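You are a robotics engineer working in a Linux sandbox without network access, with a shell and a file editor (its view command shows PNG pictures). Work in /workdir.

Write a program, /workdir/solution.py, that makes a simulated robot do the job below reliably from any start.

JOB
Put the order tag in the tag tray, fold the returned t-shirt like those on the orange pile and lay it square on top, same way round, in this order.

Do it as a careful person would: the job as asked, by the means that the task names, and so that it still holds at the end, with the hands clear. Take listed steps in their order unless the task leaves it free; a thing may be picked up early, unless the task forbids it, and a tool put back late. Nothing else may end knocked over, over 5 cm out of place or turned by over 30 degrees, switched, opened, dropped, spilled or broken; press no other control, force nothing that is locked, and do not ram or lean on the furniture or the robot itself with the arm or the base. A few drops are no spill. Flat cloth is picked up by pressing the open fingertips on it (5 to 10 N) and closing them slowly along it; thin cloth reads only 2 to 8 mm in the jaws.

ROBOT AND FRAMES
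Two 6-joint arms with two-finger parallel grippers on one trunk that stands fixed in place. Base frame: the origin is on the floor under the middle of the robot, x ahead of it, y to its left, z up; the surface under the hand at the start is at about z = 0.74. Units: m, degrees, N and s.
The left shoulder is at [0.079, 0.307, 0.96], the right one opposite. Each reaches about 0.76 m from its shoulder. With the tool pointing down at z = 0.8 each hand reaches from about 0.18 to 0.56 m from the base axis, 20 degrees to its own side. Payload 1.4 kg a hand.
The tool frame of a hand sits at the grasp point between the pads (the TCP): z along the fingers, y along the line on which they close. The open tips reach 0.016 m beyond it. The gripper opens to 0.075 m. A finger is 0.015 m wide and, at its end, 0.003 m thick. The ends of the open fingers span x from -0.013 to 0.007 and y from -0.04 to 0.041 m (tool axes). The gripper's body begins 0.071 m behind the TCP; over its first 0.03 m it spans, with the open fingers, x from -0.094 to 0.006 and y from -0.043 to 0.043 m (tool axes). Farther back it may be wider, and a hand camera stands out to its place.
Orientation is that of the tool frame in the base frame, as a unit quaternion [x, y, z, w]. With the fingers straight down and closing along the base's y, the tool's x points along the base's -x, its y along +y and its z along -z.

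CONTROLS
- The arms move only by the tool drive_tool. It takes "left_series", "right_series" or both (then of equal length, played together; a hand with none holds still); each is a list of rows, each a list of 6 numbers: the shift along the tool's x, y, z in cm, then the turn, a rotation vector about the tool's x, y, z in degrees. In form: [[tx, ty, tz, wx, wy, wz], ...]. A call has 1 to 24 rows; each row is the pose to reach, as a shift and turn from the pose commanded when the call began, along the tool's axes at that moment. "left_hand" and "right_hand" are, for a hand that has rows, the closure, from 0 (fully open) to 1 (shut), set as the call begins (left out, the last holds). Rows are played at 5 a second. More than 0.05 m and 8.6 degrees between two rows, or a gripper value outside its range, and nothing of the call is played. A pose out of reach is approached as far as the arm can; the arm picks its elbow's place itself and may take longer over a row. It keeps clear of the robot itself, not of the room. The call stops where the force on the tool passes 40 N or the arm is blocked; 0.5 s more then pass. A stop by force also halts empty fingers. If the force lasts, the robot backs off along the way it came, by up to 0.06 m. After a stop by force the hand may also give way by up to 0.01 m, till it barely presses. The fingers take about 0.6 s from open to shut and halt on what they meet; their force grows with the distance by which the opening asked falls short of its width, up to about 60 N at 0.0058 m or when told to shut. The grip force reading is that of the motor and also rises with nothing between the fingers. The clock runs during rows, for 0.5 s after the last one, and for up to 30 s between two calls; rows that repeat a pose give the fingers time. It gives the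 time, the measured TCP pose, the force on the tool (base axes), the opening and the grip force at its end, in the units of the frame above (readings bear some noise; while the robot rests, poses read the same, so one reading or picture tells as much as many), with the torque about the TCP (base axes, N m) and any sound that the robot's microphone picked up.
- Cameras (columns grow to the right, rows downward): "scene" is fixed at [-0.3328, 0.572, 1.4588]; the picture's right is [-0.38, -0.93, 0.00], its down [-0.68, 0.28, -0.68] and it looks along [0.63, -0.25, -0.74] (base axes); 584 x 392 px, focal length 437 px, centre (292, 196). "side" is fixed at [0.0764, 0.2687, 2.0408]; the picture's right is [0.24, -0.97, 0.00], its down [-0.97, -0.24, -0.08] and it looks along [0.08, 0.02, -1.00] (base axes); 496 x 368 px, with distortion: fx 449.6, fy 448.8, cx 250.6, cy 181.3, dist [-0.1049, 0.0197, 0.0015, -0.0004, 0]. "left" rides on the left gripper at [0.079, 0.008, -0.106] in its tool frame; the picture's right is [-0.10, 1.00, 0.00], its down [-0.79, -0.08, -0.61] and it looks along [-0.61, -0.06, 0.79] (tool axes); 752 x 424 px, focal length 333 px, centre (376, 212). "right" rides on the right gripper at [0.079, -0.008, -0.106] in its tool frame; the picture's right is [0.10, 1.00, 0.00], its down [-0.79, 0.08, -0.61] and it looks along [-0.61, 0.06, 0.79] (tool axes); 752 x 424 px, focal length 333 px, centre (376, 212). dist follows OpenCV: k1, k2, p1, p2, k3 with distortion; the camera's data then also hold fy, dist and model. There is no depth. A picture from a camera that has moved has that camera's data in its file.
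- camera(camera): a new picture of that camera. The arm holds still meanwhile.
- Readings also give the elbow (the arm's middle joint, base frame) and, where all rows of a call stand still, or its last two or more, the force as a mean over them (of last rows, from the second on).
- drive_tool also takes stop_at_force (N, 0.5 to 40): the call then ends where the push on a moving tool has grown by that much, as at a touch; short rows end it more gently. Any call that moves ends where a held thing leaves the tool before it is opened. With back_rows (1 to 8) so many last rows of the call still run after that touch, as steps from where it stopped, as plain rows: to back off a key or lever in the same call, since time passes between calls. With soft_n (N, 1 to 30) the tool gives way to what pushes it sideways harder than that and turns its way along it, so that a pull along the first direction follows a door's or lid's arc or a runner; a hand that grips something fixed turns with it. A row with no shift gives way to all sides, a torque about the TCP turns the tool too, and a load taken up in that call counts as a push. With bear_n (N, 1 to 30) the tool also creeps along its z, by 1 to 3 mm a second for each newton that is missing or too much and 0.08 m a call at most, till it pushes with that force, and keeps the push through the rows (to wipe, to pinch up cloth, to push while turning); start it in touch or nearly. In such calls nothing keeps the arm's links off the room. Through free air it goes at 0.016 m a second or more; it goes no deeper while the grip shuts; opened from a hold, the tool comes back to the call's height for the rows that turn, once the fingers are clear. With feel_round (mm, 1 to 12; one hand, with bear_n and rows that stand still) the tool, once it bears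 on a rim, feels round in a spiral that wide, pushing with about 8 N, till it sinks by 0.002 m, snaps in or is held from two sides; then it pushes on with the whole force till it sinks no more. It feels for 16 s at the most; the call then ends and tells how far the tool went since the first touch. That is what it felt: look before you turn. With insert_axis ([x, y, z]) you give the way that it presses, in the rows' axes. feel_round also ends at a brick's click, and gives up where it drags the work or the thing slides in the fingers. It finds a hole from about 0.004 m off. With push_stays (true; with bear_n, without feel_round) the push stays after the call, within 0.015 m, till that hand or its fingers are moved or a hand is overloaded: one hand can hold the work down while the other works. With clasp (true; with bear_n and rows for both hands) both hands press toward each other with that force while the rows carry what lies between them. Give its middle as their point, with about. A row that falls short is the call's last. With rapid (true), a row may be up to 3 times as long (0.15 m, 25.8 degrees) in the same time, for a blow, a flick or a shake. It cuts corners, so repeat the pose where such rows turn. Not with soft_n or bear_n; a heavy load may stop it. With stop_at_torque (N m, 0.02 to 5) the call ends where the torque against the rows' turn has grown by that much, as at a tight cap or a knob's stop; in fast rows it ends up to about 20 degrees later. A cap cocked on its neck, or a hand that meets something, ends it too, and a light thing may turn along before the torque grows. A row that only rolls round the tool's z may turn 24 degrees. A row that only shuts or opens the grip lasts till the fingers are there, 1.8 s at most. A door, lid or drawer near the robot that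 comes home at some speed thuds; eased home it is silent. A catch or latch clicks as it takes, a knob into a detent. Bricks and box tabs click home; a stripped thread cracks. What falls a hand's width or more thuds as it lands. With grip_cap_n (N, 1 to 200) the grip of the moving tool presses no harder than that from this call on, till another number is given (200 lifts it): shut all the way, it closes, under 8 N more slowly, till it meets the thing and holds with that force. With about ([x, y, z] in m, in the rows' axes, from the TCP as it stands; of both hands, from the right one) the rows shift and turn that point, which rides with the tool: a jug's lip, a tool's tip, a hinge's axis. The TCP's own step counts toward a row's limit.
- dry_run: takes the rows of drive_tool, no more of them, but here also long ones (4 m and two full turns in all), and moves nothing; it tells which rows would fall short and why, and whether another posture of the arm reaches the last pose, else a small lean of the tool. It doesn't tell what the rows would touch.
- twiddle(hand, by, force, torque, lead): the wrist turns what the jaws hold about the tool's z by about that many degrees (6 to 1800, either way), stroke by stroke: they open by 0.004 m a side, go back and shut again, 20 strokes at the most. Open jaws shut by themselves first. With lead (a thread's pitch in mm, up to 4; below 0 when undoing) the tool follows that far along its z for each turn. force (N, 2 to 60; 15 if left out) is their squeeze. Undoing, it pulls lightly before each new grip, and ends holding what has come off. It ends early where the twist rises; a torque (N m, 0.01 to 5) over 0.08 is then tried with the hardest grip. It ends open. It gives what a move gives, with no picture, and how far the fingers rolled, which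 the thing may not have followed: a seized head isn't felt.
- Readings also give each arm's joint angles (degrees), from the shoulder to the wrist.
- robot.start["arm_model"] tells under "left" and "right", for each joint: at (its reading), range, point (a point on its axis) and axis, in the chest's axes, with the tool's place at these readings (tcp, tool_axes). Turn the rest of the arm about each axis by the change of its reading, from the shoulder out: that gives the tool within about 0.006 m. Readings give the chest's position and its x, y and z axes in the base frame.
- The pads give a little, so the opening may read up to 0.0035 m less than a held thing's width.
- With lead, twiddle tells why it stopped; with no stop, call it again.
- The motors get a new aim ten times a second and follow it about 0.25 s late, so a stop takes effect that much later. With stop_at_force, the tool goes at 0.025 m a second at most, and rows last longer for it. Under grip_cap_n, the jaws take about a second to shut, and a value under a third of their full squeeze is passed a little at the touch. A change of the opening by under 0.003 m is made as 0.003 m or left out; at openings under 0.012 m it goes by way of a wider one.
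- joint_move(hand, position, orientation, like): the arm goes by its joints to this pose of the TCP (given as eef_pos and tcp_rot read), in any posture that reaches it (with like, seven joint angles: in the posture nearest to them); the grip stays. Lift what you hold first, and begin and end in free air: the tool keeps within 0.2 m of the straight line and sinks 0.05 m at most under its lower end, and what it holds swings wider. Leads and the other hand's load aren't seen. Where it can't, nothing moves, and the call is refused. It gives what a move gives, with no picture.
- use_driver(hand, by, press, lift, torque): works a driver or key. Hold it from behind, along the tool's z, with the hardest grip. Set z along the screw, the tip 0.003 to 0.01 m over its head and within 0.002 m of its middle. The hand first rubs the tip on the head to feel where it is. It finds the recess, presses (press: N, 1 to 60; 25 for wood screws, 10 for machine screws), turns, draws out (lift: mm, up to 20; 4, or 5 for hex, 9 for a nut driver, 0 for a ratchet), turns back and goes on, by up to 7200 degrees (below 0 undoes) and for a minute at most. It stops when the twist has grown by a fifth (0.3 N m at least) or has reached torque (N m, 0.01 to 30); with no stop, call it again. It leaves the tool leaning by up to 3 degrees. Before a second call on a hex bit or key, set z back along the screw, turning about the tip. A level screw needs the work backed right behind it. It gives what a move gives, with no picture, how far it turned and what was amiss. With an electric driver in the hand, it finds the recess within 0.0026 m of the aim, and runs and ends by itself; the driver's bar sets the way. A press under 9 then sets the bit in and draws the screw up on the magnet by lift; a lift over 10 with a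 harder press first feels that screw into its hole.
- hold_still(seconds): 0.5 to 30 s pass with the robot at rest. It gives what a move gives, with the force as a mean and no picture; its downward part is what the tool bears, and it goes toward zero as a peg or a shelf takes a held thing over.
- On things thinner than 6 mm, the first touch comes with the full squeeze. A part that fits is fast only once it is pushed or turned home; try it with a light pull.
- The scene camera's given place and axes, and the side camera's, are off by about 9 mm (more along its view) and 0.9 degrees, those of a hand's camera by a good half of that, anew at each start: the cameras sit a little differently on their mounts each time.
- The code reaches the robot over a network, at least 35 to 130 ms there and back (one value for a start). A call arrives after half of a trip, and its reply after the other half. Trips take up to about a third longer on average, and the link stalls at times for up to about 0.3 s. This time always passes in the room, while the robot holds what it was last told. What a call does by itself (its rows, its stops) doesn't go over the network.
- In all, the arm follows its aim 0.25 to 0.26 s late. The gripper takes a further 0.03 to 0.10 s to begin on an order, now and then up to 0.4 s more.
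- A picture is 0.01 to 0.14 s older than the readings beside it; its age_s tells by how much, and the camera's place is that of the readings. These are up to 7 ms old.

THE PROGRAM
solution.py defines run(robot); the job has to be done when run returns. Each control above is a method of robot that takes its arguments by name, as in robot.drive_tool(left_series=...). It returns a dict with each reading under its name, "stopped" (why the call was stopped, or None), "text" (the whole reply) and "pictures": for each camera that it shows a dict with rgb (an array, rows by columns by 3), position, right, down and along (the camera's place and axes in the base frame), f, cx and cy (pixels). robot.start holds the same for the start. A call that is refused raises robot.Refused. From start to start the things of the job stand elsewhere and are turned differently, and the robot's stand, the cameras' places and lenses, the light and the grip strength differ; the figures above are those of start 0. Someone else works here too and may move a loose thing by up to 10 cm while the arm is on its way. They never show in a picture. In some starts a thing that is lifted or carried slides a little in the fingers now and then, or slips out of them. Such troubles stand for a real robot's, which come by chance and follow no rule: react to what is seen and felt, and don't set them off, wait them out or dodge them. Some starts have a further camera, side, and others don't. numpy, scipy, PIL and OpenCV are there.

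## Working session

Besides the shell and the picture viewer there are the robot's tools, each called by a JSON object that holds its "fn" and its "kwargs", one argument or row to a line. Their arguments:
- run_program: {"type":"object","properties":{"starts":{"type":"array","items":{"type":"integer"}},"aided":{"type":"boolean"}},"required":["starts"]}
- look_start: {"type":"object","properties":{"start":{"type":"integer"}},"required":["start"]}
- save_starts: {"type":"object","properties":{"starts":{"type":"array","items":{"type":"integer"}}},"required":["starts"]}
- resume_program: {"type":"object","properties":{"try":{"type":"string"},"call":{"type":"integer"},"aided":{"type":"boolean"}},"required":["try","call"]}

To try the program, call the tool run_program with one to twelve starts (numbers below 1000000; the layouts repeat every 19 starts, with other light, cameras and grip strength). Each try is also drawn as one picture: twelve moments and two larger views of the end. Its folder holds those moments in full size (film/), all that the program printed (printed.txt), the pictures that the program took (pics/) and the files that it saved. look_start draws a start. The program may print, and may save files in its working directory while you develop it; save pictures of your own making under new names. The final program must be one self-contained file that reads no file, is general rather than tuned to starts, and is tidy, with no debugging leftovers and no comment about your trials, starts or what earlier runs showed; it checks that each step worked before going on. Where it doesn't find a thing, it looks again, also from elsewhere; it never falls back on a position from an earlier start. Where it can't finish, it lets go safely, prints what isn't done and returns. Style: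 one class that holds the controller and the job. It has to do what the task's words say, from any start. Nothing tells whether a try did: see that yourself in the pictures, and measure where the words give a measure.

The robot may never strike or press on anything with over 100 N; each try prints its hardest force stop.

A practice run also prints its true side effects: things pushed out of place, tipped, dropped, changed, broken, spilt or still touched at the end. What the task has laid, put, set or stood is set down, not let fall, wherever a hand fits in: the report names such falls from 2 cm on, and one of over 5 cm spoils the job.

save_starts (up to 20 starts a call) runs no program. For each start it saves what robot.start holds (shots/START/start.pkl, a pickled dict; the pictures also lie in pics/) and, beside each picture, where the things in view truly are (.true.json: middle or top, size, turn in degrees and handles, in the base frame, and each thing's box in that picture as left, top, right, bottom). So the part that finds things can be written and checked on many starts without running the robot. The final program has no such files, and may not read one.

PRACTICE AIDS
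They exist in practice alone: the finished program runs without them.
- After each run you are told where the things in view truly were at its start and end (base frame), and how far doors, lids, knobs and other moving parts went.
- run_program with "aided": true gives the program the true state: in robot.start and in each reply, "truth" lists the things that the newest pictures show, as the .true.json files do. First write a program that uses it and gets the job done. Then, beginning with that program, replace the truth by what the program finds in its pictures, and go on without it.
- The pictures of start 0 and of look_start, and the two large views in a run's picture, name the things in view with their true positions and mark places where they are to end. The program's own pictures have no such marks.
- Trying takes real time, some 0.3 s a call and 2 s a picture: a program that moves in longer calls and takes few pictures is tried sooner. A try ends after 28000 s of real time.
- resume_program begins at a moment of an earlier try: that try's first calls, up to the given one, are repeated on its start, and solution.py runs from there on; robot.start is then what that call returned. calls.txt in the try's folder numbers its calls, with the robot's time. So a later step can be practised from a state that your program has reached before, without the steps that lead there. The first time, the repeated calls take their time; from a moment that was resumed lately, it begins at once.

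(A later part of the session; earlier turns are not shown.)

```bash
cd /workdir; sed -n 1,290p src/d_cloth.py
```

```text
    # -------------------------------------------------------- seeing the t-shirt

    def clearance(self, points, things=('tray', 'pile')):
        """How far points are from things."""
        return np.minimum.reduce([np.ones(np.shape(points)[:-1]), *(self.outside(box, points) for box in self.obstacles(things))])

    def room(self, points, things=('tray', 'pile')):
        """How far points are from the table's edge and from things."""
        return np.minimum(-self.outside(self.table, points), self.clearance(points, things))

    def chart(self, views, height=0.005):
        """The t-shirt from above: cells that some picture shows as cloth and none as table."""
        grid = self.grid((-0.1, -0.9), (1.0, 0.8), CELL)
        seen = []
        for view in views:
            labels = view['labels'].copy()
            for thing in ('tray', 'pile'):
                corners = self.solid(thing, self.places[thing])
                corners[:, :2] += 0.12 * (corners[:, :2] - self.places[thing][:2])
                pixels = self.pixels_of(view, corners)
                if np.abs(pixels).max() < 5000:
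                    hidden = cv2.fillConvexPoly(np.zeros_like(labels), cv2.convexHull(pixels.astype(np.int32)), 1)
                    labels[(hidden > 0) & (labels != TABLE)] = OTHER
            seen.append(self.sample(view, labels, grid, height))
        seen = np.array(seen)
        votes, bare = ((seen == CLOTH) | (seen == PRINT)).sum(axis=0), seen == TABLE
        # A view that alone shows much table where the others show cloth is misplaced.
        strays = (bare & (bare.sum(axis=0) == 1) & (votes >= 3)).sum(axis=(1, 2)) * CELL ** 2
        trusted = (strays < 0.003) | (strays < strays.max())
        cloth = (votes > 0) & ~bare[trusted].any(axis=0)
        cloth = self.morph(cloth & (self.outside(self.table, grid) < 0.002), cv2.MORPH_OPEN, 3)
        outlines = self.outlines(self.morph(cloth, cv2.MORPH_CLOSE, 5))
        if not outlines or max(map(cv2.contourArea, outlines)) * CELL ** 2 < 0.003:
            return None
        outline = max(outlines, key=cv2.contourArea)
        mask = cv2.fillPoly(np.zeros(cloth.shape, np.uint8), [outline], 1) > 0
        printed = self.morph(mask, cv2.MORPH_ERODE, 3) & ((seen == PRINT).sum(axis=0) > 0.5 * (seen == CLOTH).sum(axis=0))
        return {'grid': grid, 'mask': mask, 'points': grid[mask], 'print': grid[printed], 'views': views,
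                'outline': grid[outline[:, 1], outline[:, 0]], 'middle': grid[mask].mean(axis=0),
                'area': mask.sum() * CELL ** 2, 'height': height}

    def watch(self, middle, height=0.005):
        """Look at the t-shirt, thought to lie round a place, from several sides."""
        for attempt in range(3):
            views = []
            for hand in HANDS:
                if self.radius(hand, middle) < 0.75 or attempt:
                    for swing, distance in ((-12, 0.36), (12, 0.2)) if hand == 'left' else ((12, 0.36), (-12, 0.2)):
                        views.append(self.peek(hand, self.lookout(hand, middle, swing * (1 + 2 * attempt), distance)))
                self.rest([hand])
            shirt = self.chart(views + [self.shoot(camera) for camera in self.fixed_cameras], height)
            if shirt and (attempt or np.linalg.norm(shirt['middle'] - middle) < 0.2):
                return shirt
            middle = shirt['middle'] if shirt else middle
        raise RuntimeError('the t-shirt is not to be seen')

    @staticmethod
    def tip(shirt, spot):
        """A point of the outline, with the way into the cloth and the share of cloth round it."""
        near = shirt['points'][np.linalg.norm(shirt['points'] - spot, axis=1) < 0.04]
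        inward = near.mean(axis=0) - spot
        return {'at': spot, 'inward': inward / np.linalg.norm(inward), 'cover': len(near) * CELL ** 2 / (np.pi * 0.04 ** 2)}

    def tips(self, shirt):
        """The corners of the outline, sharpest first."""
        found = []
        for tip in sorted((self.tip(shirt, spot) for spot in shirt['outline'][::2]), key=lambda tip: tip['cover']):
            if tip['cover'] < 0.4 and all(np.linalg.norm(tip['at'] - other['at']) > 0.06 for other in found):
                found.append(tip)
        return found

    def edge_near(self, shirt, spot):
        """The point of the cloth's edge that is nearest to a spot, and the way into the cloth there."""
        outline = shirt['outline']
        index = np.linalg.norm(outline - spot, axis=1).argmin()
        piece = outline[np.arange(index - 6, index + 7) % len(outline)]
        middle = piece.mean(axis=0)
        along, inward = np.linalg.svd(piece - middle)[2]
        near = shirt['points'][np.linalg.norm(shirt['points'] - middle, axis=1) < 0.02]
        return middle + along * (along @ (outline[index] - middle)), inward * np.sign(inward @ (near.mean(axis=0) - middle))

    @staticmethod
    def beyond(polygon, points):
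        """How far points lie outside a polygon; negative within it."""
        edges = np.roll(polygon, -1, axis=0) - polygon
        spans = np.asarray(points)[..., None, :] - polygon
        shares = np.clip((spans * edges).sum(axis=-1) / (edges ** 2).sum(axis=-1), 0, 1)
        distances = np.linalg.norm(spans - shares[..., None] * edges, axis=-1).min(axis=-1)
        angles = np.degrees(np.arctan2(spans[..., 1], spans[..., 0]))
        winding = ShirtFolder.wrap(np.roll(angles, -1, axis=-1) - angles).sum(axis=-1)
        return np.where(np.abs(winding) > 180, -distances, distances)

    def fit(self, shirt, polygon, place):
        """The place (x, y, turn), near a given one, at which a pattern's outline best agrees with the cloth's."""
        outline = self.thinned(shirt['outline'], 250)
        terms = [(np.arange(3), lambda place: 1000 * self.beyond(polygon, self.to_local(place, outline)), 0.05)]
        return self.adjust(place, np.array([0.02, 0.02, 5]), terms, np.geomspace(15, 5, 6))

    @staticmethod
    def sun_on(shirt):
        """Where the print is, if most of it shows; else None."""
        return np.median(shirt['print'], axis=0) if len(shirt['print']) * CELL ** 2 > 0.002 else None

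    def recognise(self, shirt):
        """The place of the hem's middle and the way to the collar, for cloth that lies more or less open."""
        step, centre = 4 * CELL, np.array([0.21, 0.0])
        window = self.grid((-0.4, -0.4), (0.405, 0.405), step) + centre
        body = self.beyond(BODY, window) / step
        whole = np.minimum(self.beyond(SHIRT, window) / step, body)
        # Cloth counts for a place within the pattern and against it outside, most of all near the hem's edges.
        worth = np.select([whole > 0, body > 0, window[..., 0] > 0.25], [np.maximum(0.5 - 0.8 * whole, -2), 0.6, 0.7], 1.0)
        worth = (worth - 2 * body * np.exp(-body ** 2 / 4) * (window[..., 0] < 0.18)).astype(np.float32)
        cloth = cv2.resize(shirt['mask'].astype(np.float32), None, fx=0.25, fy=0.25, interpolation=cv2.INTER_AREA)
        spots, sun = shirt['grid'][0, 0] + step * (self.grid((0, 0), cloth.shape, 1) + 0.375), self.sun_on(shirt)
        best = (-np.inf, None)
        for turn in range(0, 360, 6):
            turned = cv2.warpAffine(worth, cv2.getRotationMatrix2D((40, 40), turn, 1), worth.shape,
                                    borderMode=cv2.BORDER_REPLICATE)
            score = cv2.filter2D(cloth, -1, turned, borderType=cv2.BORDER_CONSTANT)
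            if sun is not None:
                misses = np.linalg.norm(spots + self.to_base((0, 0, turn), SHIRT_SUN - centre) - sun, axis=-1)
                score = score + 150 / (1 + (misses / 0.03) ** 2)
            if score.max() > best[0]:
                best = score.max(), np.r_[self.to_base((*spots.reshape(-1, 2)[score.argmax()], turn), -centre), turn]
        return best[1]

    def corners(self, shirt, place):
        """The tips that stand for the hem's ends and the sleeves, in turn round the cloth, each with a cost for doubt."""
        local, found = self.to_local(place, shirt['outline']), []
        for side, part in ((-1, 'hem'), (-1, 'sleeve'), (1, 'sleeve'), (1, 'hem')):
            corner, outward, slack = ((0.0, 0.155), (-1.0, 1.0), 0.025) if part == 'hem' else ((0.31, 0.21), (0.3, 1.0), 0.045)
            index = (local * [1, side] @ outward).argmax()
            doubt = max(0.0, np.linalg.norm(local[index] * [1, side] - corner) / slack - 1)
            found.append({**self.tip(shirt, shirt['outline'][index]), 'part': part, 'doubt': 0.6 * doubt})
        return found

    def realign(self, hand, shirt, spot):
        """How far from its charted place a hand's camera, close by, sees the cloth's edge round a spot."""
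        view = self.shoot(hand)
        table = self.morph(self.morph(view['labels'] == TABLE, cv2.MORPH_OPEN, 3), cv2.MORPH_DILATE, 11)
        edge = np.vstack(self.outlines(self.morph(view['labels'] == CLOTH, cv2.MORPH_OPEN, 5)) + [np.zeros((0, 2), int)])
        rays = self.rays_of(view, edge[table[edge[:, 1], edge[:, 0]]])
        rays = self.thinned(rays[np.linalg.norm(self.on_plane(view, rays, shirt['height']) - spot, axis=1) < 0.1], 80)
        if len(rays) < 20:
            return np.zeros(2)
        # An edge that faces the camera shows its foot, one that faces away its top.
        points = np.array([self.on_plane(view, rays, height) for height in (0.003, shirt['height'] + 0.002)])
        outline = shirt['outline'][::3]
        terms = [(np.arange(2), lambda shift: 1000 * self.beyond(outline, points - shift).min(axis=0), 2 / len(rays))]
        return self.adjust(np.zeros(2), np.full(2, 0.004), terms, np.geomspace(25, 5, 6))

    # ------------------------------------------------------------ handling cloth

    def reach_margin(self, hand, points):
        """Roughly how far within a hand's reach points at the table's height lie."""
        radius = self.radius(hand, points)
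        return np.minimum.reduce([PINCH_REACH - radius, radius - 0.18,
                                  self.outside(MOUNTING_PLATE, points) - 0.075 - 0.35 * np.maximum(radius - 0.45, 0)])

    def pinch_margin(self, hand, points):
        return np.minimum.reduce([self.reach_margin(hand, points), -self.outside(self.table, points) - 0.01,
                                  self.clearance(points) - 0.045])

    def pinch_choices(self, hand, spot, heading):
        """All poses with level fingertips at a spot, best first, each with a cost for leaning and for its heading."""
        if self.room(spot, ['pile']) < 0.008 or self.clearance(spot, ['tray']) < 0.04:
            return []
        azimuth, choices = self.azimuth(hand, spot), []
        for swing, tilt in itertools.product(range(-105, 106, 15), range(-28, 45, 8)):
            axes = self.attitude(azimuth + swing, tilt)
            pose = self.point(spot, 0) - FINGER_TIP * axes[:, 2], axes
            if all(self.reaches(hand, pose[0] + rise * UP, axes) for rise in (-0.004, 0.04)):
                choices.append((abs(self.wrap(azimuth + swing - heading, 180)) + abs(tilt) + 0.1 * abs(swing), pose))
        return sorted(choices, key=lambda choice: choice[0])

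    def best_ways(self, choices):
        """Of each hand's ways, given with their costs, the cheapest that leave the arms room; or None."""
        if not all(choices.values()):
            return None
        if len(choices) == 1:
            return {hand: min(choice, key=lambda option: option[0])[1] for hand, choice in choices.items()}
        left, right = (np.array([[self.balls(hand, pose) for pose in way] for _, way in choices[hand]]) for hand in HANDS)
        gaps = np.array([(np.linalg.norm(balls[:, :, None, :3] - right[:, :, None, :, :3], axis=-1)
                          - balls[:, :, None, 3] - right[:, :, None, :, 3]).min(axis=(1, 2, 3)) for balls in left])
        costs = np.add.outer(*([cost for cost, _ in choices[hand]] for hand in HANDS))
        best = np.unravel_index((costs - 4000 * np.minimum(gaps, 0.04) + 1e4 * (gaps < ARMS_GAP)).argmin(), gaps.shape)
        return {hand: choices[hand][index][1] for hand, index in zip(HANDS, best)} if gaps[best] >= ARMS_GAP else None

    def holding_at(self, hand, tip, axes):
        """The pose with the fingertips at a point that differs least from these axes, or None."""
        for twist in (0, -12, 12, -24, 24, -36, 36, -50, 50):
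            pose = tip - FINGER_TIP * axes[:, 2], self.turn(2, twist) @ axes
            for _ in range(2):
                pose = pose and self.lean(hand, tip - FINGER_TIP * pose[1][:, 2], pose[1])
            if pose:
                return pose
        return None

    def plan_hold(self, tips, turns, heading):
        """Ways that pinch at each hand's first point and lead the tips through the others, turned as asked; or None."""
        choices = {}
        for hand, points in tips.items():
            choices[hand] = []
            for cost, first in self.pinch_choices(hand, points[0][:2], heading)[:40]:
                way, strain = [first], []
                for tip, turn in zip(points[1:], turns[1:]):
                    way.append(self.holding_at(hand, tip, turn @ first[1]))
                    if way[-1] is None or self.angle_between(way[-1][1], way[-2][1]) > 75:
                        break
                    strain.append(self.angle_between(way[-1][1], turn @ first[1]))
                else:
                    choices[hand].append((cost + np.mean(strain) + strain[-1], way))
        return self.best_ways(choices)

    def shifted(self, hand, pose, shift):
        """A pose moved by a level shift, and leaned if it then has to."""
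        return self.lean(hand, pose[0] + np.r_[shift, 0], pose[1]) or pose

    def hover(self, poses, opening):
        """Take empty hands to poses near each other, one after the other; whether they got there."""
        if len(poses) == 1:
            self.travel(*next(iter(poses.items())), 0.1, opening)
            return True
        second, height = max(itertools.product(HANDS, (0.06, 0.1, 0.16)), key=lambda option: self.gap_on_way(
            option[0], self.way_over(option[0], poses[option[0]], option[1]), poses[self.other(option[0])]))
        self.travel(self.other(second), poses[self.other(second)], 0.1, opening)
        return self.move({second: self.way_over(second, poses[second], height)}, 0.4, opening)

    def touch_down(self, aims, force):
        """Come down on what lies under the fingertips and bear on it."""
        self.move({hand: [(position + 0.014 * UP, axes)] for hand, (position, axes) in aims.items()}, 0.12)
        self.move({hand: [self.correct(hand, (position + 0.005 * UP, axes))] for hand, (position, axes) in aims.items()}, 0.1)
        light = list(aims)
        for _ in range(4):
            self.move({hand: [self.aimed(hand)] * 3 for hand in light}, bear_n=force)
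            light = [hand for hand in light if self.reading[hand + '_wrist_force'][2] < 4]
            if not light:
                break

    def close_on_cloth(self, aims, force):
        """Bear on the cloth and shut the fingers."""
        self.holding.update(dict.fromkeys(aims, True))
        self.touch_down(aims, force)
        self.set_jaws(aims, 0.0, bear_n=force, grip_cap_n=60)

    def pinch(self, poses, shirt, opening=0.04, tries=3):
        """Pinch the cloth at a pose for each hand; the corrections of the aims, or None if one got none."""
        if not self.hover({hand: self.lean(hand, position + 0.05 * UP, axes) for hand, (position, axes) in poses.items()}, opening):
            return None
        shifts = {hand: self.realign(hand, shirt, position[:2]) for hand, (position, _) in poses.items()}
        if max(map(np.linalg.norm, shifts.values())) > 0.035:
            return None
        for attempt in range(tries):
            aims = {}
            for hand, (position, axes) in poses.items():
                inward = shirt['middle'] - position[:2]
                # On a stretched arm, leaning fingers slide forward as they bear down, so they start a little short.
                short = np.interp(self.radius(hand, position), (0.35, 0.6), (0.0, 0.016)) * axes[:2, 2]
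                aims[hand] = self.shifted(hand, (position, axes),
                                          shifts[hand] - short + 0.005 * attempt * inward / np.linalg.norm(inward))
            self.close_on_cloth(aims, 6 + attempt)
            poses = {hand: pose for hand, pose in poses.items() if not self.has_cloth(hand)}
            if not poses:
                return shifts
            self.move({hand: [(aims[hand][0] + 0.025 * UP, aims[hand][1])] for hand in poses}, 0.12)
            self.set_jaws(poses, opening + 0.008 * (attempt + 1))
        return None

    def has_cloth(self, hand):
        return self.grip_width(hand) > 0.0008

    def let_go(self, hands, stroke=None, opening=0.025):
        """Open the fingers, stroke the pinched end flat if asked to, and draw them up till they shut on nothing."""
        self.set_jaws(hands, opening)
        if stroke:
            self.move(stroke, 0.1)
        self.holding.update(dict.fromkeys(hands, False))
        low = {hand: self.aimed(hand) for hand in hands}
        for attempt in range(1, 4):
            self.raise_hands(low, 0.07)
            self.set_jaws(low, 0.0)
            low = {hand: pose for hand, pose in low.items() if self.has_cloth(hand)}
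            if not low:
                return
            self.move({hand: [pose] for hand, pose in low.items()}, 0.1)
            self.set_jaws(low, 0.05)
            self.move({hand: [self.lean(hand, position - 0.03 * attempt * axes[:, 2], axes) or (position, axes)]
                       for hand, (position, axes) in low.items()}, 0.1)
        self.raise_hands(low, 0.07)
```

```bash
cd /workdir; sed -n 291,560p src/d_cloth.py
```

```text
    def set_down(self):
        """Lower whatever the hands hold, hanging cloth on a free part of the table, and let go."""
        full = [hand for hand in HANDS if self.holding[hand] and self.has_cloth(hand)]
        hands = [hand for hand in full if self.aimed(hand)[0][2] > TABLE_Z + 0.16]
        for _ in range(3):
            if hands and self.arms_gap({hand: self.aimed(hand) for hand in HANDS}) < 0.04:
                self.step_apart()
        if len(hands) == 2:
            width = np.clip(self.hands_apart(), 0.22, 0.3)
            self.lay_out(width, self.plan_lay(width, 0.2, 0.12), 0.2)
        elif hands:
            hand = hands[0]
            self.let_go([self.other(hand)])
            self.rest([self.other(hand)])
            self.trail(hand, [])
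        else:
            for hand in full:
                position, axes = self.aimed(hand)
                self.move({hand: [(self.point(position, min(position[2] - TABLE_Z, 0.025)), axes)]}, 0.1, stop_at_force=10)
        if any(self.holding.values()):
            self.let_go([hand for hand in HANDS if self.holding[hand]], opening=0.06)

    def pair(self, middle, facing, width, height):
        """Poses of both hands side by side, on a line across the direction that they face."""
        poses = {}
        for hand, side in zip(HANDS, (0.5, -0.5)):
            spot = np.asarray(middle) + side * width * self.direction(facing + 90)
            roll = np.clip(0.7 * self.wrap(facing - self.azimuth(hand, spot)), -50, 50)
            poses[hand] = self.stance(hand, self.point(spot, height), roll)
        return poses

    def move_pair(self, steps, **options):
        poses = [pose for pose in (self.pair(*step) for step in steps) if all(pose.values())]
        return bool(poses) and self.move({hand: [pose[hand] for pose in poses] for hand in HANDS}, **options)

    # ----------------------------------------------------------------- spreading

    def hands_apart(self):
        return np.linalg.norm(self.actual('left')[0] - self.actual('right')[0])

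    def hanging_place(self):
        """Where the hands hold the cloth up: ahead of the robot, well over the table."""
        spots = np.c_[np.full(41, 0.44), np.linspace(-0.2, 0.2, 41)]
        return spots[(np.minimum(self.room(spots), 0.16) - 0.1 * np.abs(spots[:, 1])).argmax()]

    def plan_lift(self, poses, centre):
        """Waypoints that raise two pinches and turn them square to the robot without the arms' meeting; or None."""
        left, right = (poses[hand][0][:2] for hand in HANDS)
        middle, facing = (left + right) / 2, self.wrap(self.bearing(left - right) - 90)
        width, high, best = max(0.22, np.linalg.norm(left - right) - 0.02), self.hanging_place(), (ARMS_GAP, None)
        for turns, heights in (((0.8, 0.45), (0.22, 0.38)), ((0.6, 0.25), (0.14, 0.3)), ((0.55, 0.1), (0.07, 0.15))):
            steps = [self.pair((middle + centre) / 2, turns[0] * facing, width, heights[0]),
                     self.pair((centre + high) / 2, turns[1] * facing, width, heights[1]),
                     self.pair(high, 0.0, width, HANG_HEIGHT)]
            ways = {hand: [(position, axes), self.lean(hand, position + 0.04 * UP, axes),
                           *(step[hand] for step in steps if all(step.values()))] for hand, (position, axes) in poses.items()}
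            gap = all(steps[-1].values()) and min(self.least_gap(ways), 0.04)
            if gap > best[0]:
                best = gap, {hand: way[1:] for hand, way in ways.items()}
        return best[1]

    def lift_and_stretch(self, ways):
        """Raise both pinches, part them till the cloth is taut and shake it; the taut width, or None if it slipped."""
        high, width = self.hanging_place(), np.linalg.norm(ways['left'][-1][0] - ways['right'][-1][0])
        if not self.move(ways):
            return None
        while width - self.hands_apart() < 0.015:
            width += 0.035
            if width > 0.6 or not self.move_pair([(high, 0.0, width, HANG_HEIGHT)]):
                return None
        width = self.hands_apart() - 0.012
        shaken = self.move_pair([(high, 0.0, width, HANG_HEIGHT - dip) for dip in (0, 0.09, 0, 0.09, 0, 0)], speed=0.6)
        return width if shaken and all(map(self.has_cloth, HANDS)) else None

    def best_lay(self, facings, rate):
        """The best rating of a lay and its end (x, y, facing); rate gets a function from the lay's frame to the base's."""
        ends = self.grid((0.1, -0.5), (0.72, 0.5), 0.01).reshape(-1, 2)
        scores = np.array([rate(lambda ahead, across: ends + self.to_base((0, 0, facing), (ahead, across)), facing)
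                           - 1e-4 * abs(facing) for facing in facings])
        facing, end = np.unravel_index(scores.argmax(), scores.shape)
        return scores.max(), np.array([*ends[end], facings[facing]])

    def plan_lay(self, width, depth, margin=0.02, hem=None):
        """Where the hands end that lay cloth ahead of them, or behind them, so that its far tips can be pinched next;
        or the hem's ends, if the hem hangs from a hand."""
        covered = [(ahead, across * (0.02 + (width + ahead / depth * (0.33 - width)) / 2))
                   for ahead in np.linspace(0, depth, 5) for across in np.linspace(-1, 1, 7)]
        if hem is None:
            wanted = [(hand, depth - 0.01, side * 0.135) for hand, side in SIDES.items()]
            covered += [(-0.035, across) for across in (-0.1, 0.1)]
        else:
            across = SIDES[hem] * (width / 2 - 0.01)
            wanted = [(hem, max(depth - 0.04, 0), across), (self.other(hem), min(depth + 0.04, 0), across)]
            covered += [(share * depth, -SIDES[hem] * (width / 2 + 0.08)) for share in (0.25, 0.5, 0.75)]

        def rate(at, facing):
            room = np.minimum.reduce([self.room(at(*spot)) for spot in covered])
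            ends = {hand: at(0, side * width / 2) for hand, side in SIDES.items()}
            inside = np.minimum(*(-self.outside(self.table, end) - margin for end in ends.values()))
            reach = np.minimum.reduce([part for hand, side in SIDES.items() for part in (
                self.reach_margin(hand, ends[hand]) + 0.02 * (depth < 0),
                HIGH_REACH - self.radius(hand, at(depth, side * width / 2)))])
            onward = np.minimum(*(self.pinch_margin(hand, at(ahead, across)) for hand, ahead, across in wanted))
            return (np.minimum(room, 0.03) + 5 * np.minimum(room + 0.025, 0) + np.minimum(inside, 0.0) + 8 * np.minimum(reach, 0.0)
                    + 0.5 * np.minimum(onward, 0.04) + 2 * np.minimum(onward, 0.0) + 0.1 * np.minimum(room, onward)
                    + 5e-4 * SIDES.get(hem, 0) * facing)
        return self.best_lay(np.arange(-30.0, 31.0, 5.0), rate)[1]

    def plan_final_lay(self, things=('tray', 'pile')):
        """A rating of the best lay for folding, by the hem and with the collar towards the robot, and its end."""
        def rate(at, _):
            def least(measure, alongs, acrosses):
                return np.minimum.reduce([measure(at(-along, across)) for along in alongs for across in acrosses])

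            def inside(points):
                return -self.outside(self.table, points)

            def within(reach, along, across):
                return np.minimum(*(reach - self.radius(hand, at(-along, side * across)) for hand, side in SIDES.items()))

            def clear(points):
                return self.clearance(points, things)
            body = least(clear, np.linspace(-0.02, 0.38, 6), np.linspace(-0.157, 0.157, 5)) - 0.045
            sleeves = (0.23, 0.31), (-0.22, 0.22)
            lying = np.minimum(least(inside, (0, 0.38), (-0.09, 0.09)) - 0.015, least(inside, (0.32,), (0,)) - 0.07)
            near = least(lambda points: self.outside(MOUNTING_PLATE, points) - 0.05, (0.41,), (-0.075, 0.075))
            # The hands have to reach the hem's ends, the end of the half fold, and the pile before the fold.
            far = np.minimum(within(PINCH_REACH, 0.005, 0.146), within(0.667, -0.015, 0.06))
            needs = np.minimum(far + 0.025, 0) + np.minimum(within(0.545, 0.445, 0.08), 0) + np.minimum(near, 0)
            return (2 * needs + np.minimum(body, 0) + np.minimum(lying, 0) + 0.15 * np.minimum(far, 0.03)
                    + 0.3 * np.minimum(least(clear, *sleeves) - 0.02, 0) + 0.15 * np.minimum(least(inside, *sleeves) - 0.02, 0)
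                    + 0.1 * np.minimum(np.minimum(near, lying), 0.04))
        return self.best_lay(np.arange(-45.0, 46.0, 5.0), rate)

    @staticmethod
    def descent(run, length):
        """Distances from the end and heights by which a hand lays down cloth that hangs from it."""
        return [(run, length + 0.02), *np.linspace((run - 0.012, min(run, length) - 0.01), (0.025, 0.028), 6), (0.0, 0.02)]

    def lay_out(self, width, end, depth):
        """Lay the hanging cloth so that it ends ahead of the hands by a depth, or behind them if that is negative."""
        way, length = np.sign(depth) * self.direction(end[2]), abs(depth)
        run = max([run for run in np.arange(0.1, length + 0.02, 0.01)
                   if all(pose for height in (length + 0.02, HANG_HEIGHT - 0.04)
                          for pose in self.pair(end[:2] + (run + 0.01) * way, end[2], width, height).values())], default=0.1)
        if not self.move_pair([(end[:2] + run * way, end[2], width, HANG_HEIGHT - 0.04)], speed=0.15):
            return False
        self.call('hold_still', seconds=1.0)
        if not self.move_pair([(end[:2] + along * way, end[2], width, height) for along, height in self.descent(run, length)],
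                              speed=0.18):
            return False
        self.let_go(HANDS, {hand: [self.shifted(hand, self.aimed(hand), -0.025 * way)] for hand in HANDS})
        return True

    def holds(self, shirt, place, tried):
        """Ways to hold the t-shirt by two tips, most promising first: the tips, the kind of hold and how to lay it."""
        options = [(5 - 3 * min(np.linalg.norm(left['at'] - right['at']), 0.3) + left['cover'] + right['cover'],
                    (left, right), 'any') for left, right in itertools.permutations(self.tips(shirt), 2)]
        corners = self.corners(shirt, place) if shirt['area'] > HEAP_AREA else []
        face_up = self.sun_on(shirt) is not None
        for index, step in itertools.product(range(len(corners)), (1, -1)):
            left, right = corners[index], corners[(index + step) % 4]
            # Taken clockwise, the side that lies on top hangs towards the robot.
            kind = left['part'], right['part'], (step == -1) != face_up
            lays = max(LAYS_LEFT.get(kind, 2.6), 1.6 * face_up)
            again = 2 * (tried[-1:] == [kind]) + 0.1 * tried.count(kind)
            options.append((lays + again + left['doubt'] + right['doubt'], (left, right), kind))
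        ranked = []
        for cost, (left, right), kind in options:
            across = self.wrap(self.bearing(left['at'] - right['at']) - 90)
            if abs(across) < 115 and np.linalg.norm(left['at'] - right['at']) > 0.16:
                ranked.append((cost + 0.3 * (across / 90) ** 2 + 0.15 * self.chance.random(), (left, right), across, kind))
        return [option[1:] for option in sorted(ranked, key=lambda option: option[0])]

    def plan_grasp(self, shirt, place, tried):
        """The best hold that the hands can take: its kind, the poses for pinching and the way up; or None."""
        insets = (0.022, 0.034, 0.046) if self.sun_on(shirt) is None else (0.022, 0.034, 0.046, 0.06, 0.075)
        for tips, across, kind in self.holds(shirt, place, tried):
            choices = {}
            for hand, tip in zip(HANDS, tips):
                spots = (tip['at'] + inset * tip['inward'] for inset in insets)
                choices[hand] = next(filter(None, (self.pinch_choices(hand, spot, 0.5 * across) for spot in spots)), [])
            ways = self.best_ways({hand: [(cost, [pose]) for cost, pose in choice] for hand, choice in choices.items()})
            poses = ways and {hand: way[0] for hand, way in ways.items()}
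            lift = poses and self.plan_lift(poses, shirt['middle'])
            if lift:
                return kind, poses, lift
        return None

    def trail(self, hand, way):
        """Lead the hand that holds the cloth along a way, then lay the cloth in a line where both can take its ends."""
        middles = self.grid((0.15, -0.5), (0.65, 0.5), 0.02).reshape(-1, 2)
        best = (-np.inf, None)
        for angle in np.arange(20.0, 161.0, 10.0):
            half = 0.2 * self.direction(angle)
            room = np.minimum.reduce([self.room(middles + share * half) for share in np.linspace(-1, 1, 9)]) - 0.08
            reach = np.minimum(self.pinch_margin('left', middles + half), self.pinch_margin('right', middles - half))
            score = (np.minimum(room, 0.05) + 3 * np.minimum(room, 0) + 2 * np.minimum(reach, 0.08)
                     - 1e-4 * abs(angle - 90) - 0.05 * np.abs(middles[:, 1]))
            if score.max() > best[0]:
                best = score.max(), (middles[score.argmax()] - half, middles[score.argmax()] + half)
        start, end = best[1] if hand == 'left' else best[1][::-1]
        way = [*way, (start, 0.52), *((end + share * (start - end), 0.025 + 0.45 * share ** 0.9) for share in np.linspace(1, 0, 7))]
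        self.move({hand: [pose for pose in (self.stance(hand, self.point(*step)) for step in way) if pose]})
        self.let_go([hand])

    def fetch(self, shirt):
        """Lift the t-shirt with one hand, by a tip if one can be had, and lay it before both."""
        tips = [tip['at'] + 0.022 * tip['inward'] for tip in self.tips(shirt)]
        for spot in [*self.chance.permutation(tips), *self.chance.permutation(shirt['points'])[:100]]:
            hand = self.nearer_hand(spot)
            choices = self.pinch_margin(hand, spot) > 0 and self.pinch_choices(hand, spot, self.azimuth(hand, spot))
            if choices:
                if self.pinch({hand: choices[0][1]}, shirt):
                    self.trail(hand, [(spot, 0.07), ((spot + shirt['middle']) / 2, 0.25), (shirt['middle'], 0.45)])
                return
        raise RuntimeError('the t-shirt is out of reach')

    def lies_flat(self, shirt, place, tolerance):
        """Whether the t-shirt lies face down with its collar towards the robot and its body spread out."""
        local = self.to_local(place, shirt['outline'])
        body = (local[:, 0] < 0.2) | (np.abs(local[:, 1]) < 0.1)
        pattern = self.grid((0, -0.24), (0.44, 0.24), 0.01)
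        on_table = np.mean(self.outside(self.table, self.to_base(place, pattern[self.beyond(SHIRT, pattern) < 0])) < 0)
        return (np.percentile(np.abs(self.beyond(SHIRT, local[body])), 90) < tolerance
                and shirt['area'] > (0.15 - 1.6 * tolerance) * on_table
                and abs(self.wrap(place[2])) > 120 and len(shirt['print']) * CELL ** 2 < 0.0008)

    def shake_out(self, shirt, place, tried):
        """Lift the t-shirt and lay it again, more open than it was; whether that was the lay for folding."""
        grasp = self.plan_grasp(shirt, place, tried)
        if grasp is None:
            self.fetch(shirt)
            return False
        kind, poses, lift = grasp
        tried.append(kind)
        width = self.pinch(poses, shirt) and self.lift_and_stretch(lift)
        if not width:
            return False
        if kind == ('hem', 'hem', True) and width < 0.335:
            return self.lay_out(width, self.plan_final_lay()[1], -0.42)
        if kind != 'any' and kind[0] != kind[1] and 0.3 < width < 0.42:
            # Held by a side, it is laid face up, so that the hem's ends then come into the proper hands.
            depth = 0.34 if kind[2] else -0.34
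            self.lay_out(width, self.plan_lay(width, depth, hem=HANDS[kind.index('hem')]), depth)
        else:
            # Only after a lay by the sleeves, face down, do the far tips matter more than the near ones.
            margin = 0.02 if kind == ('sleeve', 'sleeve', False) else 0.09
            depth = 0.33 if shirt['area'] > HEAP_AREA else 0.25
            width = min(width, LAY_WIDTH)
            self.lay_out(width, self.plan_lay(width, depth, margin), depth)
        return False

    def spread(self, shirt):
        """Lay the t-shirt flat, face down, with its collar towards the robot; its chart and its place."""
        tried, place = [], self.recognise(shirt)
        for tolerance in np.linspace(0.009, 0.022, MOST_LAYS):
            final = self.shake_out(shirt, place, tried)
            if any(self.holding.values()):
                self.set_down()
            shirt = self.watch(self.hanging_place())
            place = self.recognise(shirt)
            if final and self.lies_flat(shirt, self.fit(shirt, SHIRT, place), tolerance):
                return shirt, self.fit(shirt, SHIRT, place)
        raise RuntimeError('the t-shirt is not spread out')
```

```bash
cd /workdir; cat src/e_fold.py src/g_job.py src/i_run.py src/z_dev.py
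```

```text
    # ------------------------------------------------------------------- folding

    def plan_fold(self, spots, goals, onward, rest, arch):
        """Waypoints that turn the cloth over, in an arch from spots to goals, and end with a stroke onward; or None."""
        shares, lifts = np.array([0, 0.04, 0.2, 0.4, 0.6, 0.8, 1]), arch * np.array([0, 0.22, 0.66, 1, 1, 0.6, 0])
        for angle in (45, 20, 0):
            tips = {}
            for hand, spot in spots.items():
                run, low = goals[hand] - spot, rest + angle / 6000
                tips[hand] = [self.point(spot + share * run, lift * np.linalg.norm(run) + share * low)
                              for share, lift in zip(shares, lifts)]
                tips[hand].append(self.point(goals[hand] + 0.03 * self.direction(onward), low))
            turns = [self.turn(2, onward) @ self.turn(1, share * angle) @ self.turn(2, -onward) for share in (*shares, 1)]
            ways = self.plan_hold(tips, turns, onward + 90)
            if ways:
                return ways
        return None

    def fold_over(self, ways, shirt, opening, tries):
        """Pinch the cloth, turn it over if all its layers are held, and stroke its end flat on letting go."""
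        shifts = self.pinch({hand: way[0] for hand, way in ways.items()}, shirt, opening, tries)
        held = shifts and min(map(self.grip_width, ways)) > 0.0012
        if held:
            ways = {hand: [(position + np.r_[np.clip(shifts[hand], -0.008, 0.008), 0], axes) for position, axes in way]
                    for hand, way in ways.items()}
            held = self.move({hand: way[1:-1] for hand, way in ways.items()}, 0.15)
        self.let_go(ways, held and {hand: way[-1:] for hand, way in ways.items()}, 0.02)

    def mirrored(self, shirt, place, side, along, inset):
        """The spot to pinch by a side's edge, at a distance from the hem, and where it goes to fold the side in."""
        local = self.to_local(place, shirt['outline'])
        near = local[np.abs(local[:, 0] - along) < 0.006]
        edge, inward = self.edge_near(shirt, self.to_base(place, near[(side * near[:, 1]).argmax()]))
        along, across = self.to_local(place, edge) * [1, side]
        inset += np.clip(0.012 - self.room(edge, ()), 0, 0.014)
        # A long flap pulls its crease inward, a short one springs back.
        crease = FOLD_AT + np.interp(across, (0.12, 0.155, 0.19), (-0.012, 0.001, 0.011))
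        return edge + inset * inward, self.to_base(place, (along, side * (2 * crease - across + inset + 0.003)))

    def flaps(self, shirt, place, side, inset):
        """The hem's end and the sleeve, as far as they stick out on a side: for each, the moves that would fold it in."""
        along, across = (self.to_local(place, shirt['points']) * [1, side]).T
        hem, found = np.percentile(along, 0.5), []
        if across[along < hem + 0.06].max() > FOLD_AT + 0.028:
            found.append([self.mirrored(shirt, place, side, hem + up, inset) for up in (0.025, 0.045, 0.07)])
        along, across = along[along > hem + 0.06], across[along > hem + 0.06]
        if across.max() > FOLD_AT + 0.028:
            widest = along[across > across.max() - 0.03].mean()
            found.append([self.mirrored(shirt, place, side, max(widest - down, hem + 0.03), inset) for down in (0, 0.02, 0.04)])
        return found

    def fold_flaps(self, shirt, flaps, onward, together):
        """Fold in a side's flaps, both at once if that is asked for and the hands reach them; False if they reach none."""
        choices = [dict(zip(hands, (flaps[0][hem], flaps[1][sleeve])))
                   for hem, sleeve in ((0, 0), (1, 0), (0, 1), (1, 1), (2, 0), (1, 2)) for hands in (HANDS, HANDS[::-1])
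                   if together and len(flaps) == 2]
        choices = [choice for choice in choices if all(self.radius(hand, move[0]) < 0.66 for hand, move in choice.items())]
        choices += [{hand: move} for flap in flaps for move in flap
                    for hand in sorted(HANDS, key=lambda hand: self.radius(hand, move[0]))]
        for choice in choices:
            ways = self.plan_fold(*({hand: move[part] for hand, move in choice.items()} for part in (0, 1)),
                                  onward, 0.014, 0.42)
            if ways:
                self.fold_over(ways, shirt, 0.03, 2)
                return True
        return False

    def fold_sides(self, shirt, place):
        """Fold in both sides till only a strip is left; its chart."""
        for side in (1, -1):
            for attempt in itertools.count():
                flaps = self.flaps(shirt, place, side, 0.013 + 0.002 * min(attempt, 3))
                if not flaps:
                    break
                if attempt == 5 or not self.fold_flaps(shirt, flaps, place[2] - 90 * side, attempt == 0):
                    raise RuntimeError('a side of the t-shirt is not folded in')
                shirt = self.watch(shirt['middle'])
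            place = self.fit(shirt, ONE_SIDE_IN, place)
        return shirt

    def corner_spots(self, shirt, place, inset, margin):
        """For each hand, a spot near its corner at the folded t-shirt's near end, to which a place's x axis points."""
        local, spots = self.to_local(place, shirt['points']), {}
        for hand, side in zip(HANDS, (-1, 1)):
            tail = local[local[:, 0] > np.percentile(local[:, 0], 99) - 0.06]
            across = side * (np.percentile(side * tail[:, 1], 97) - margin)
            along = local[np.abs(local[:, 1] - across) < 0.005, 0].max() - inset
            spots[hand] = self.to_base(place, (along, across))
        return spots

    def fold_half(self, shirt, place, attempt):
        """Bring the shoulders over to the hem with both hands; with each attempt they pinch farther in."""
        for inset in 0.018 + 0.002 * attempt + np.array([0, 0.012, 0.024, 0.036]):
            spots = self.corner_spots(shirt, place, inset, 0.017 + 0.005 * attempt)
            goals = {hand: self.to_base(place, self.to_local(place, spot) * [-1, 1.04] + [2 * HALF_FOLD_AT, 0])
                     for hand, spot in spots.items()}
            ways = self.plan_fold(spots, goals, place[2] + 180, 0.025, 0.3)
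            if ways:
                self.fold_over(ways, shirt, 0.03 + 0.003 * attempt, 1)
                return
        raise RuntimeError('the shoulders of the t-shirt are out of reach')

    def fit_box(self, shirt, place, size):
        """The rectangle (x, y, turn, length, width) that agrees best with the folded t-shirt's outline."""
        outline = self.thinned(shirt['outline'], 250)
        terms = [(np.arange(5), lambda box: 1000 * self.outside(box, outline), 0.05)]
        return self.adjust([*shirt['middle'], place[2], *size[:2]], np.array([0.02, 0.02, 8, 0.03, 0.03]), terms,
                           np.geomspace(40, 6, 10))

    def is_neat(self, shirt, packet):
        """Whether the folded t-shirt is a rectangle of the pile's size, with its print in the middle on top."""
        sun = self.sun_on(shirt)
        return (np.abs(packet[3:5] - PACKET[:2]).max() < 0.02 + self.leniency
                and np.percentile(self.outside(packet, shirt['outline']), 99) < 0.013 + self.leniency
                and sun is not None and abs(self.to_local(packet, sun)[1]) < 0.022 + self.leniency)

    def fold(self, shirt, place):
        """Fold the spread t-shirt; its chart, and its rectangle with the collar towards x."""
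        shirt = self.fold_sides(shirt, place)
        for attempt in range(4):
            place = self.fit(shirt, STRIP, place)
            if np.percentile(np.abs(self.beyond(STRIP, self.to_local(place, shirt['outline']))), 80) > 0.02 + self.leniency:
                break
            self.fold_half(shirt, place, attempt)
            shirt = self.watch(self.to_base(place, (0.08, 0)), 0.012)
            packet = self.fit_box(shirt, (0, 0, self.wrap(place[2] + 180)), PACKET)
            if self.is_neat(shirt, packet):
                return shirt, packet
        raise RuntimeError('the t-shirt is not folded neatly')

    # --------------------------------------------------------------- making room

    def plan_tray_slide(self, goal):
        """A hand and its poses astride one wall of the tray, where that is and at a goal; or None."""
        options = []
        for hand, side, along, tilt in itertools.product(HANDS, range(0, 360, 90), (90, -90), range(-24, 33, 8)):
            wall = self.direction(side) * (np.array(SIZES['tray'][:2]) / 2 - 0.002)
            poses = [(self.point(self.to_base(place, wall), 0.034), self.attitude(place[2] + side + along, tilt))
                     for place in (self.places['tray'], goal)]
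            if all(self.reaches(hand, position + rise * UP, axes) for position, axes in poses for rise in (0, 0.04)):
                options.append((abs(tilt) + 2000 * max(0, 0.035 - self.clearance(poses[0][0], ['tag']))
                                + 0.1 * abs(self.joints_for(hand, *poses[0])[5]), hand, poses))
        return min(options, key=lambda option: option[0])[1:] if options else None

    def slide_tray(self, goal):
        """Take the tray by a wall and slide it to a place; whether it is now there."""
        for _ in range(6):
            self.locate(self.look_for('tray'), 'tag')
            tray = self.places['tray']
            turn = self.wrap(goal[2] - tray[2], 90)
            if np.linalg.norm(goal[:2] - tray[:2]) < 0.018 and abs(turn) < 10:
                return True
            plan = self.plan_tray_slide(np.r_[goal[:2], tray[2] + turn])
            if plan is None:
                break
            hand, (first, last) = plan
            self.travel(hand, (first[0] + 0.04 * UP, first[1]), 0.1, 0.04)
            if self.locate([self.shoot(hand)], 'tray') and np.linalg.norm(self.places['tray'][:2] - tray[:2]) > 0.015:
                continue
            self.holding[hand] = True
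            if self.move({hand: [self.correct(hand, first)]}, 0.08):
                self.set_jaws([hand], 0.0, grip_cap_n=25)
                self.move({hand: [self.correct(hand, last)]}, 0.08)
                self.places['tray'] = tray + np.r_[(self.actual(hand)[0] - first[0])[:2], turn]
            self.let_go([hand], opening=0.03)
        return False

    def parking_place(self, thing, end):
        """The place within a hand's reach where a thing is most out of the way of a lay with this end."""
        place, home, size = self.places[thing], self.homes.get(thing, self.places[thing]), self.sizes[thing][0] / 2
        spots = np.vstack([place[:2], self.grid((-0.1, -0.9), (0.8, 0.9), 0.02).reshape(-1, 2)])
        lay = (*self.to_base(end, (-0.17, 0)), end[2], 0.53, 0.5)
        radius = np.minimum.reduce([self.radius(hand, spots) for hand in (HANDS if thing == 'pile' else [self.nearer_hand(place)])])
        fits = np.minimum.reduce([self.room(spots, ()) - size - 0.012, 0.55 - radius, radius - 0.25,
                                  self.clearance(spots, {'tray', 'pile'} - {thing}) - size - 0.1,
                                  self.outside(MOUNTING_PLATE, spots) - size - 0.05]) > 0
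        score = np.minimum(self.outside(lay, spots) - size, 0.1) - 0.15 * np.linalg.norm(spots - home[:2], axis=1)
        score[1:] -= 0.02 + ~fits[1:]
        return np.r_[spots[score.argmax()], place[2]]

    def make_room(self):
        """Move the tray, and the pile if need be, away from where both hands work best."""
        self.look_for('tray')
        self.track_pile()
        (beside, end), (without, free_end) = self.plan_final_lay(['pile']), self.plan_final_lay([])
        crowded = without > beside + 0.02
        goal = self.parking_place('tray', free_end if crowded else end)
        if (goal != self.places['tray']).any():
            self.homes.setdefault('tray', self.places['tray'])
            self.slide_tray(goal)
        if crowded:
            self.homes.setdefault('pile', self.places['pile'])
            heap = self.watch(self.hanging_place())
            self.slide_pile(self.parking_place('pile', free_end),
                            [(*heap['middle'], 0.0, *2 * heap['points'].std(axis=0))], 0.04)

    # ------------------------------------------------------------------- the job

    def pile_up(self, shirt, packet):
        """Slide the pile before the folded t-shirt and draw that up on it."""
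        self.track_pile()
        self.homes.setdefault('pile', self.places['pile'])
        for _ in range(3):
            before = self.place_in(packet, (-packet[3] / 2 - PILE_FOOT[0] / 2 - 0.035, 0, 0))
            if not self.slide_pile(before, [packet]):
                raise RuntimeError('the pile does not come within reach of both hands')
            self.track_pile(HANDS)
            if self.carry_to_pile(shirt, packet):
                if self.inspect_pile():
                    return
                break
            shirt = self.watch(packet[:2], 0.012)
            packet = self.fit_box(shirt, packet, PACKET)
            if not self.is_neat(shirt, packet):
                break
        raise RuntimeError('the t-shirt does not lie square on the pile')

    def fold_and_pile(self):
        """Spread, fold and pile the t-shirt, from wherever it lies."""
        self.leniency = next(self.leniencies)
        if self.sizes['pile'] == LOADED_PILE:
            self.take_off_pile()
        self.make_room()
        self.pile_up(*self.fold(*self.spread(self.watch(self.hanging_place()))))

    def put_pile_back(self):
        if 'pile' in self.homes:
            self.track_pile()
            if not self.slide_pile(self.homes['pile']):
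                raise RuntimeError('the pile is not back in its place')

    def put_tray_back(self):
        if 'tray' in self.homes and not self.slide_tray(self.homes['tray']):
            raise RuntimeError('the tray is not back in its place')
        if 'tray' in self.homes and self.outside(self.box_of('tray'), self.places['tag']) > 0:
            self.put_tag_in_tray()

    def persist(self, step, tries):
        """Do a step; where it fails, let go, draw back and begin it anew. Whether it was done."""
        trouble = None
        for attempt in range(tries + 1):
            try:
                if trouble:
                    self.command = {hand: self.read_pose(hand) for hand in HANDS}
                    self.set_down()
                    self.rest()
                if attempt < tries:
                    step()
                    return True
            except (RuntimeError, self.robot.Refused) as error:
                trouble = error
        print(f'Not done: {step.__name__.replace("_", " ")} ({trouble}).')
        return False

    def work(self):
        """Do the job's steps in their order, put back what was moved aside, and draw the hands clear."""
        steps = [self.survey, self.put_tag_in_tray, self.fold_and_pile]
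        while steps and self.persist(steps[0], MOST_TRIES):
            steps.pop(0)
        for step in steps[1:]:
            print(f'Not begun: {step.__name__.replace("_", " ")}.')
        for step in (self.put_pile_back, self.put_tray_back, self.rest):
            self.persist(step, 2)


def run(robot):
    ShirtFolder(robot).work()


import pickle, time, traceback
class Budget(Exception): pass
BUDGET=11; CALLS=1150
class Dev(ShirtFolder):
    def __init__(s, robot):
        super().__init__(robot); s.n=0; s.f=open('trace.txt','w'); s.lf=open('log.pkl','wb'); s.truth={}; s.keep(robot.start); s.t0=time.time()
        s.dump('start',None,{k:v for k,v in robot.start.items() if k!='pictures'},list(robot.start['pictures']))
    def keep(s,r):
        for t in r.get('truth') or []:
            if t['name'].startswith('folded') and t['centre'][2]<0.785: continue
            s.truth[t['name']]=t
    def dump(s,*a): pickle.dump((s.n,)+a,s.lf); s.lf.flush()
    def say(s,*a): print(f"[{s.n}] t={s.reading['time_s']:.0f}/{time.time()-s.t0:.0f}",*[np.round(x,3) if isinstance(x,(np.ndarray,float)) else x for x in a],file=s.f,flush=True)
    def call(s,control,**k):
        if s.n>CALLS: raise Budget()
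        r=super().call(control,**k); s.n+=1; s.keep(r); s.lastreply=r
        d={a:b for a,b in r.items() if a not in('pictures','text')}
        if control=='camera':
            p=dict(r['pictures'][k['camera']]); p['rgb']=cv2.imencode('.jpg',p['rgb'][:,:,::-1],[1,96,cv2.IMWRITE_JPEG_SAMPLING_FACTOR,cv2.IMWRITE_JPEG_SAMPLING_FACTOR_444])[1]; d['pictures']={k['camera']:p}
        s.dump(control,k,d,dict(s.command))
        if r.get('stopped'): s.say('STOP',r['stopped'])
        return r
    def keep_track(s,hand,*a):
        c=s.command[hand]; ok=super().keep_track(hand,*a)
        if not ok: s.say('SHORT',hand,'cmd',c[0],'read',s.read_pose(hand)[0],s.angle_between(c[1],s.read_pose(hand)[1]),s.reading[hand+'_wrist_force'])
        return ok
    def data(s,tag,d): s.dump('data',tag,d,None)
    def watch(s,*a,**k):
        sh=super().watch(*a,**k); s.record(sh); return sh
    def record(s,sh,**k):
        t=s.truth.get('returned t-shirt',{}); s.data('shirt',dict(outline=sh['outline'],print=sh['print'],truth=t,views=[v['n'] for v in sh['views']],**k)); s.say('shirt area',sh['area'],'open',t.get('lies_open'))
    def shoot(s,c):
        v=super().shoot(c); v['n']=s.n; return v
    def realign(s,h,*a):
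        r=super().realign(h,*a); s.ra[h]=r; return r
    ra={}
    def pinch(s,poses,*a,**k):
        ok=super().pinch(poses,*a,**k); s.data('pinch',{h:p[0]+0.015*p[1][:,2] for h,p in poses.items()})
        for h,p in poses.items(): s.say('pinch',h,p[0][:2],'shift',np.round(s.ra[h]*1000),'miss',np.round((s.actual(h)[0]-p[0]-np.r_[s.ra[h],0])*1000),'tilt',round(np.degrees(np.arccos(-p[1][2,2]))),'w',s.grip_width(h))
        return ok
    def set_jaws(s,hands,opening,**k):
        r=super().set_jaws(hands,opening,**k)
        if 'bear_n' in k and not all(map(s.has_cloth,hands)): s.say('EMPTY',[h for h in hands if not s.has_cloth(h)])
        return r
    def judge(s):
        if 'returned t-shirt' not in s.truth: return
        t=s.truth['returned t-shirt']; p=s.truth['folded orange t-shirt']; p=(*p['centre'][:2],p['yaw']+90); L=lambda x:np.round(1000*s.to_local(p,x)).astype(int).tolist()
        s.say('JUDGE corners',L(t['corners']),'neck',L(t['neck']),'own',L(t['own_corners']),'z',[round(1000*(c[2]-.802)) for c in t['own_corners']+[t['neck']]],'top',round(t['top_z']-.802,3))
    def piles(s):
        T=sorted([t for t in s.lastreply.get('truth') or [] if t['name'].startswith('folded')],key=lambda t:-t['centre'][2]); T=[(*t['centre'][:2],t['yaw']+90) for t in T]
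        return T and (np.round(T[0],3), [np.round(np.r_[1000*s.to_local(T[0],t[:2]),t[2]-T[0][2]]).tolist() for t in T[1:]])
    def track_pile(s,*a,**k):
        g=s.places['pile']; V=super().track_pile(*a,**k); s.say('pile guess',g,'seen',s.places['pile'],*s.piles()); return V
    def bear_down(s,h,*a):
        r=super().bear_down(h,*a); s.fs.append(round(s.reading[h+'_wrist_force'][2])); return r
    def drag_pile(s,h,way,*a):
        s.fs=[]; super().drag_pile(h,way,*a); s.say('drag',h,way[0][0],way[-1][0],'tilt',[round(np.degrees(np.arccos(-p[1][2,2]))) for p in way],s.fs)
    def lay_out(s,*a):
        s.say('lay',*a); s.lays+=1; return super().lay_out(*a)
    lays=0
    def plan_grasp(s,*a):
        if s.lays>=BUDGET: raise Budget()
        g=super().plan_grasp(*a); s.say('grasp',g and g[0]); return g
    def lift_and_stretch(s,*a):
        w=super().lift_and_stretch(*a); s.say('width',w); return w
    def fetch(s,*a): s.say('fetch'); s.lays+=1; return super().fetch(*a)
    def set_down(s): s.say('SETDOWN',s.holding); return super().set_down()
    def spread(s,*a):
        r=super().spread(*a); s.state('flat'); s.say('FLAT',r[1]); return r
    def fold_sides(s,*a):
        r=super().fold_sides(*a); s.state('strip'); s.say('STRIP'); return r
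    def is_neat(s,sh,pk):
        r=super().is_neat(sh,pk); sun=s.read_print(sh['views'],s.place_in(pk,PILE_SUN),0.02); s.state('packet')
        s.say('PACKET',r,pk,'out',np.percentile(s.outside(pk,sh['outline']),98),'sun',None if sun is None else np.r_[s.to_local(pk,sun),sun[2]-pk[2]]); return r
    def slide_tray(s,g):
        s.say('tray from',s.places['tray'],'to',g); r=super().slide_tray(g); t=s.truth.get('tag tray',{}); s.say('TRAY',r,s.places['tray'],t.get('centre'),t.get('yaw')); s.state('tray'); return r
    def slide_pile(s,g,*a):
        s.say('pile to',g); r=super().slide_pile(g,*a); s.say('SLID',r,s.places['pile']-g); s.state('slid')
        if not a: s.data('snap',[v['n'] for v in s.view_pile(None)]); s.judge()
        return r
    def inspect_pile(s):
        r=super().inspect_pile(); s.say('INSPECT',r,s.sun); s.state('laid'); s.judge(); s.say(*s.piles()); return r
    def persist(s,step,tries):
        def logged():
            s.say('STEP',step.__name__)
            try: step()
            except Exception as e: s.say('FAILED',traceback.format_exc()[-700:] if not isinstance(e,RuntimeError) else repr(e)); raise
            s.state(step.__name__)
        logged.__name__=step.__name__
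        return super().persist(logged,tries)
    def state(s,tag): s.dump('state',tag,{k:v for k,v in s.__dict__.items() if k in('errors','places','table','truth','holding','homes','sun','sizes','fixtures','casts')},None)
def run(robot):
    s=Dev(robot)
    try: main(s)
    except Exception: s.say(traceback.format_exc())
    s.state('end'); s.say('end')
def restore(s,errors,places,table,casts=None):
    s.casts=casts or dict.fromkeys(errors,(0,0))
    s.errors={k:np.array(v) for k,v in errors.items()}; s.places={k:np.array(v) for k,v in places.items()}; s.table=np.array(table)
    s.fixed_cameras=[k for k in errors if k not in HANDS]; s.fixtures=[*ROBOT_PARTS,s.wall()]; s.state('restored')
```

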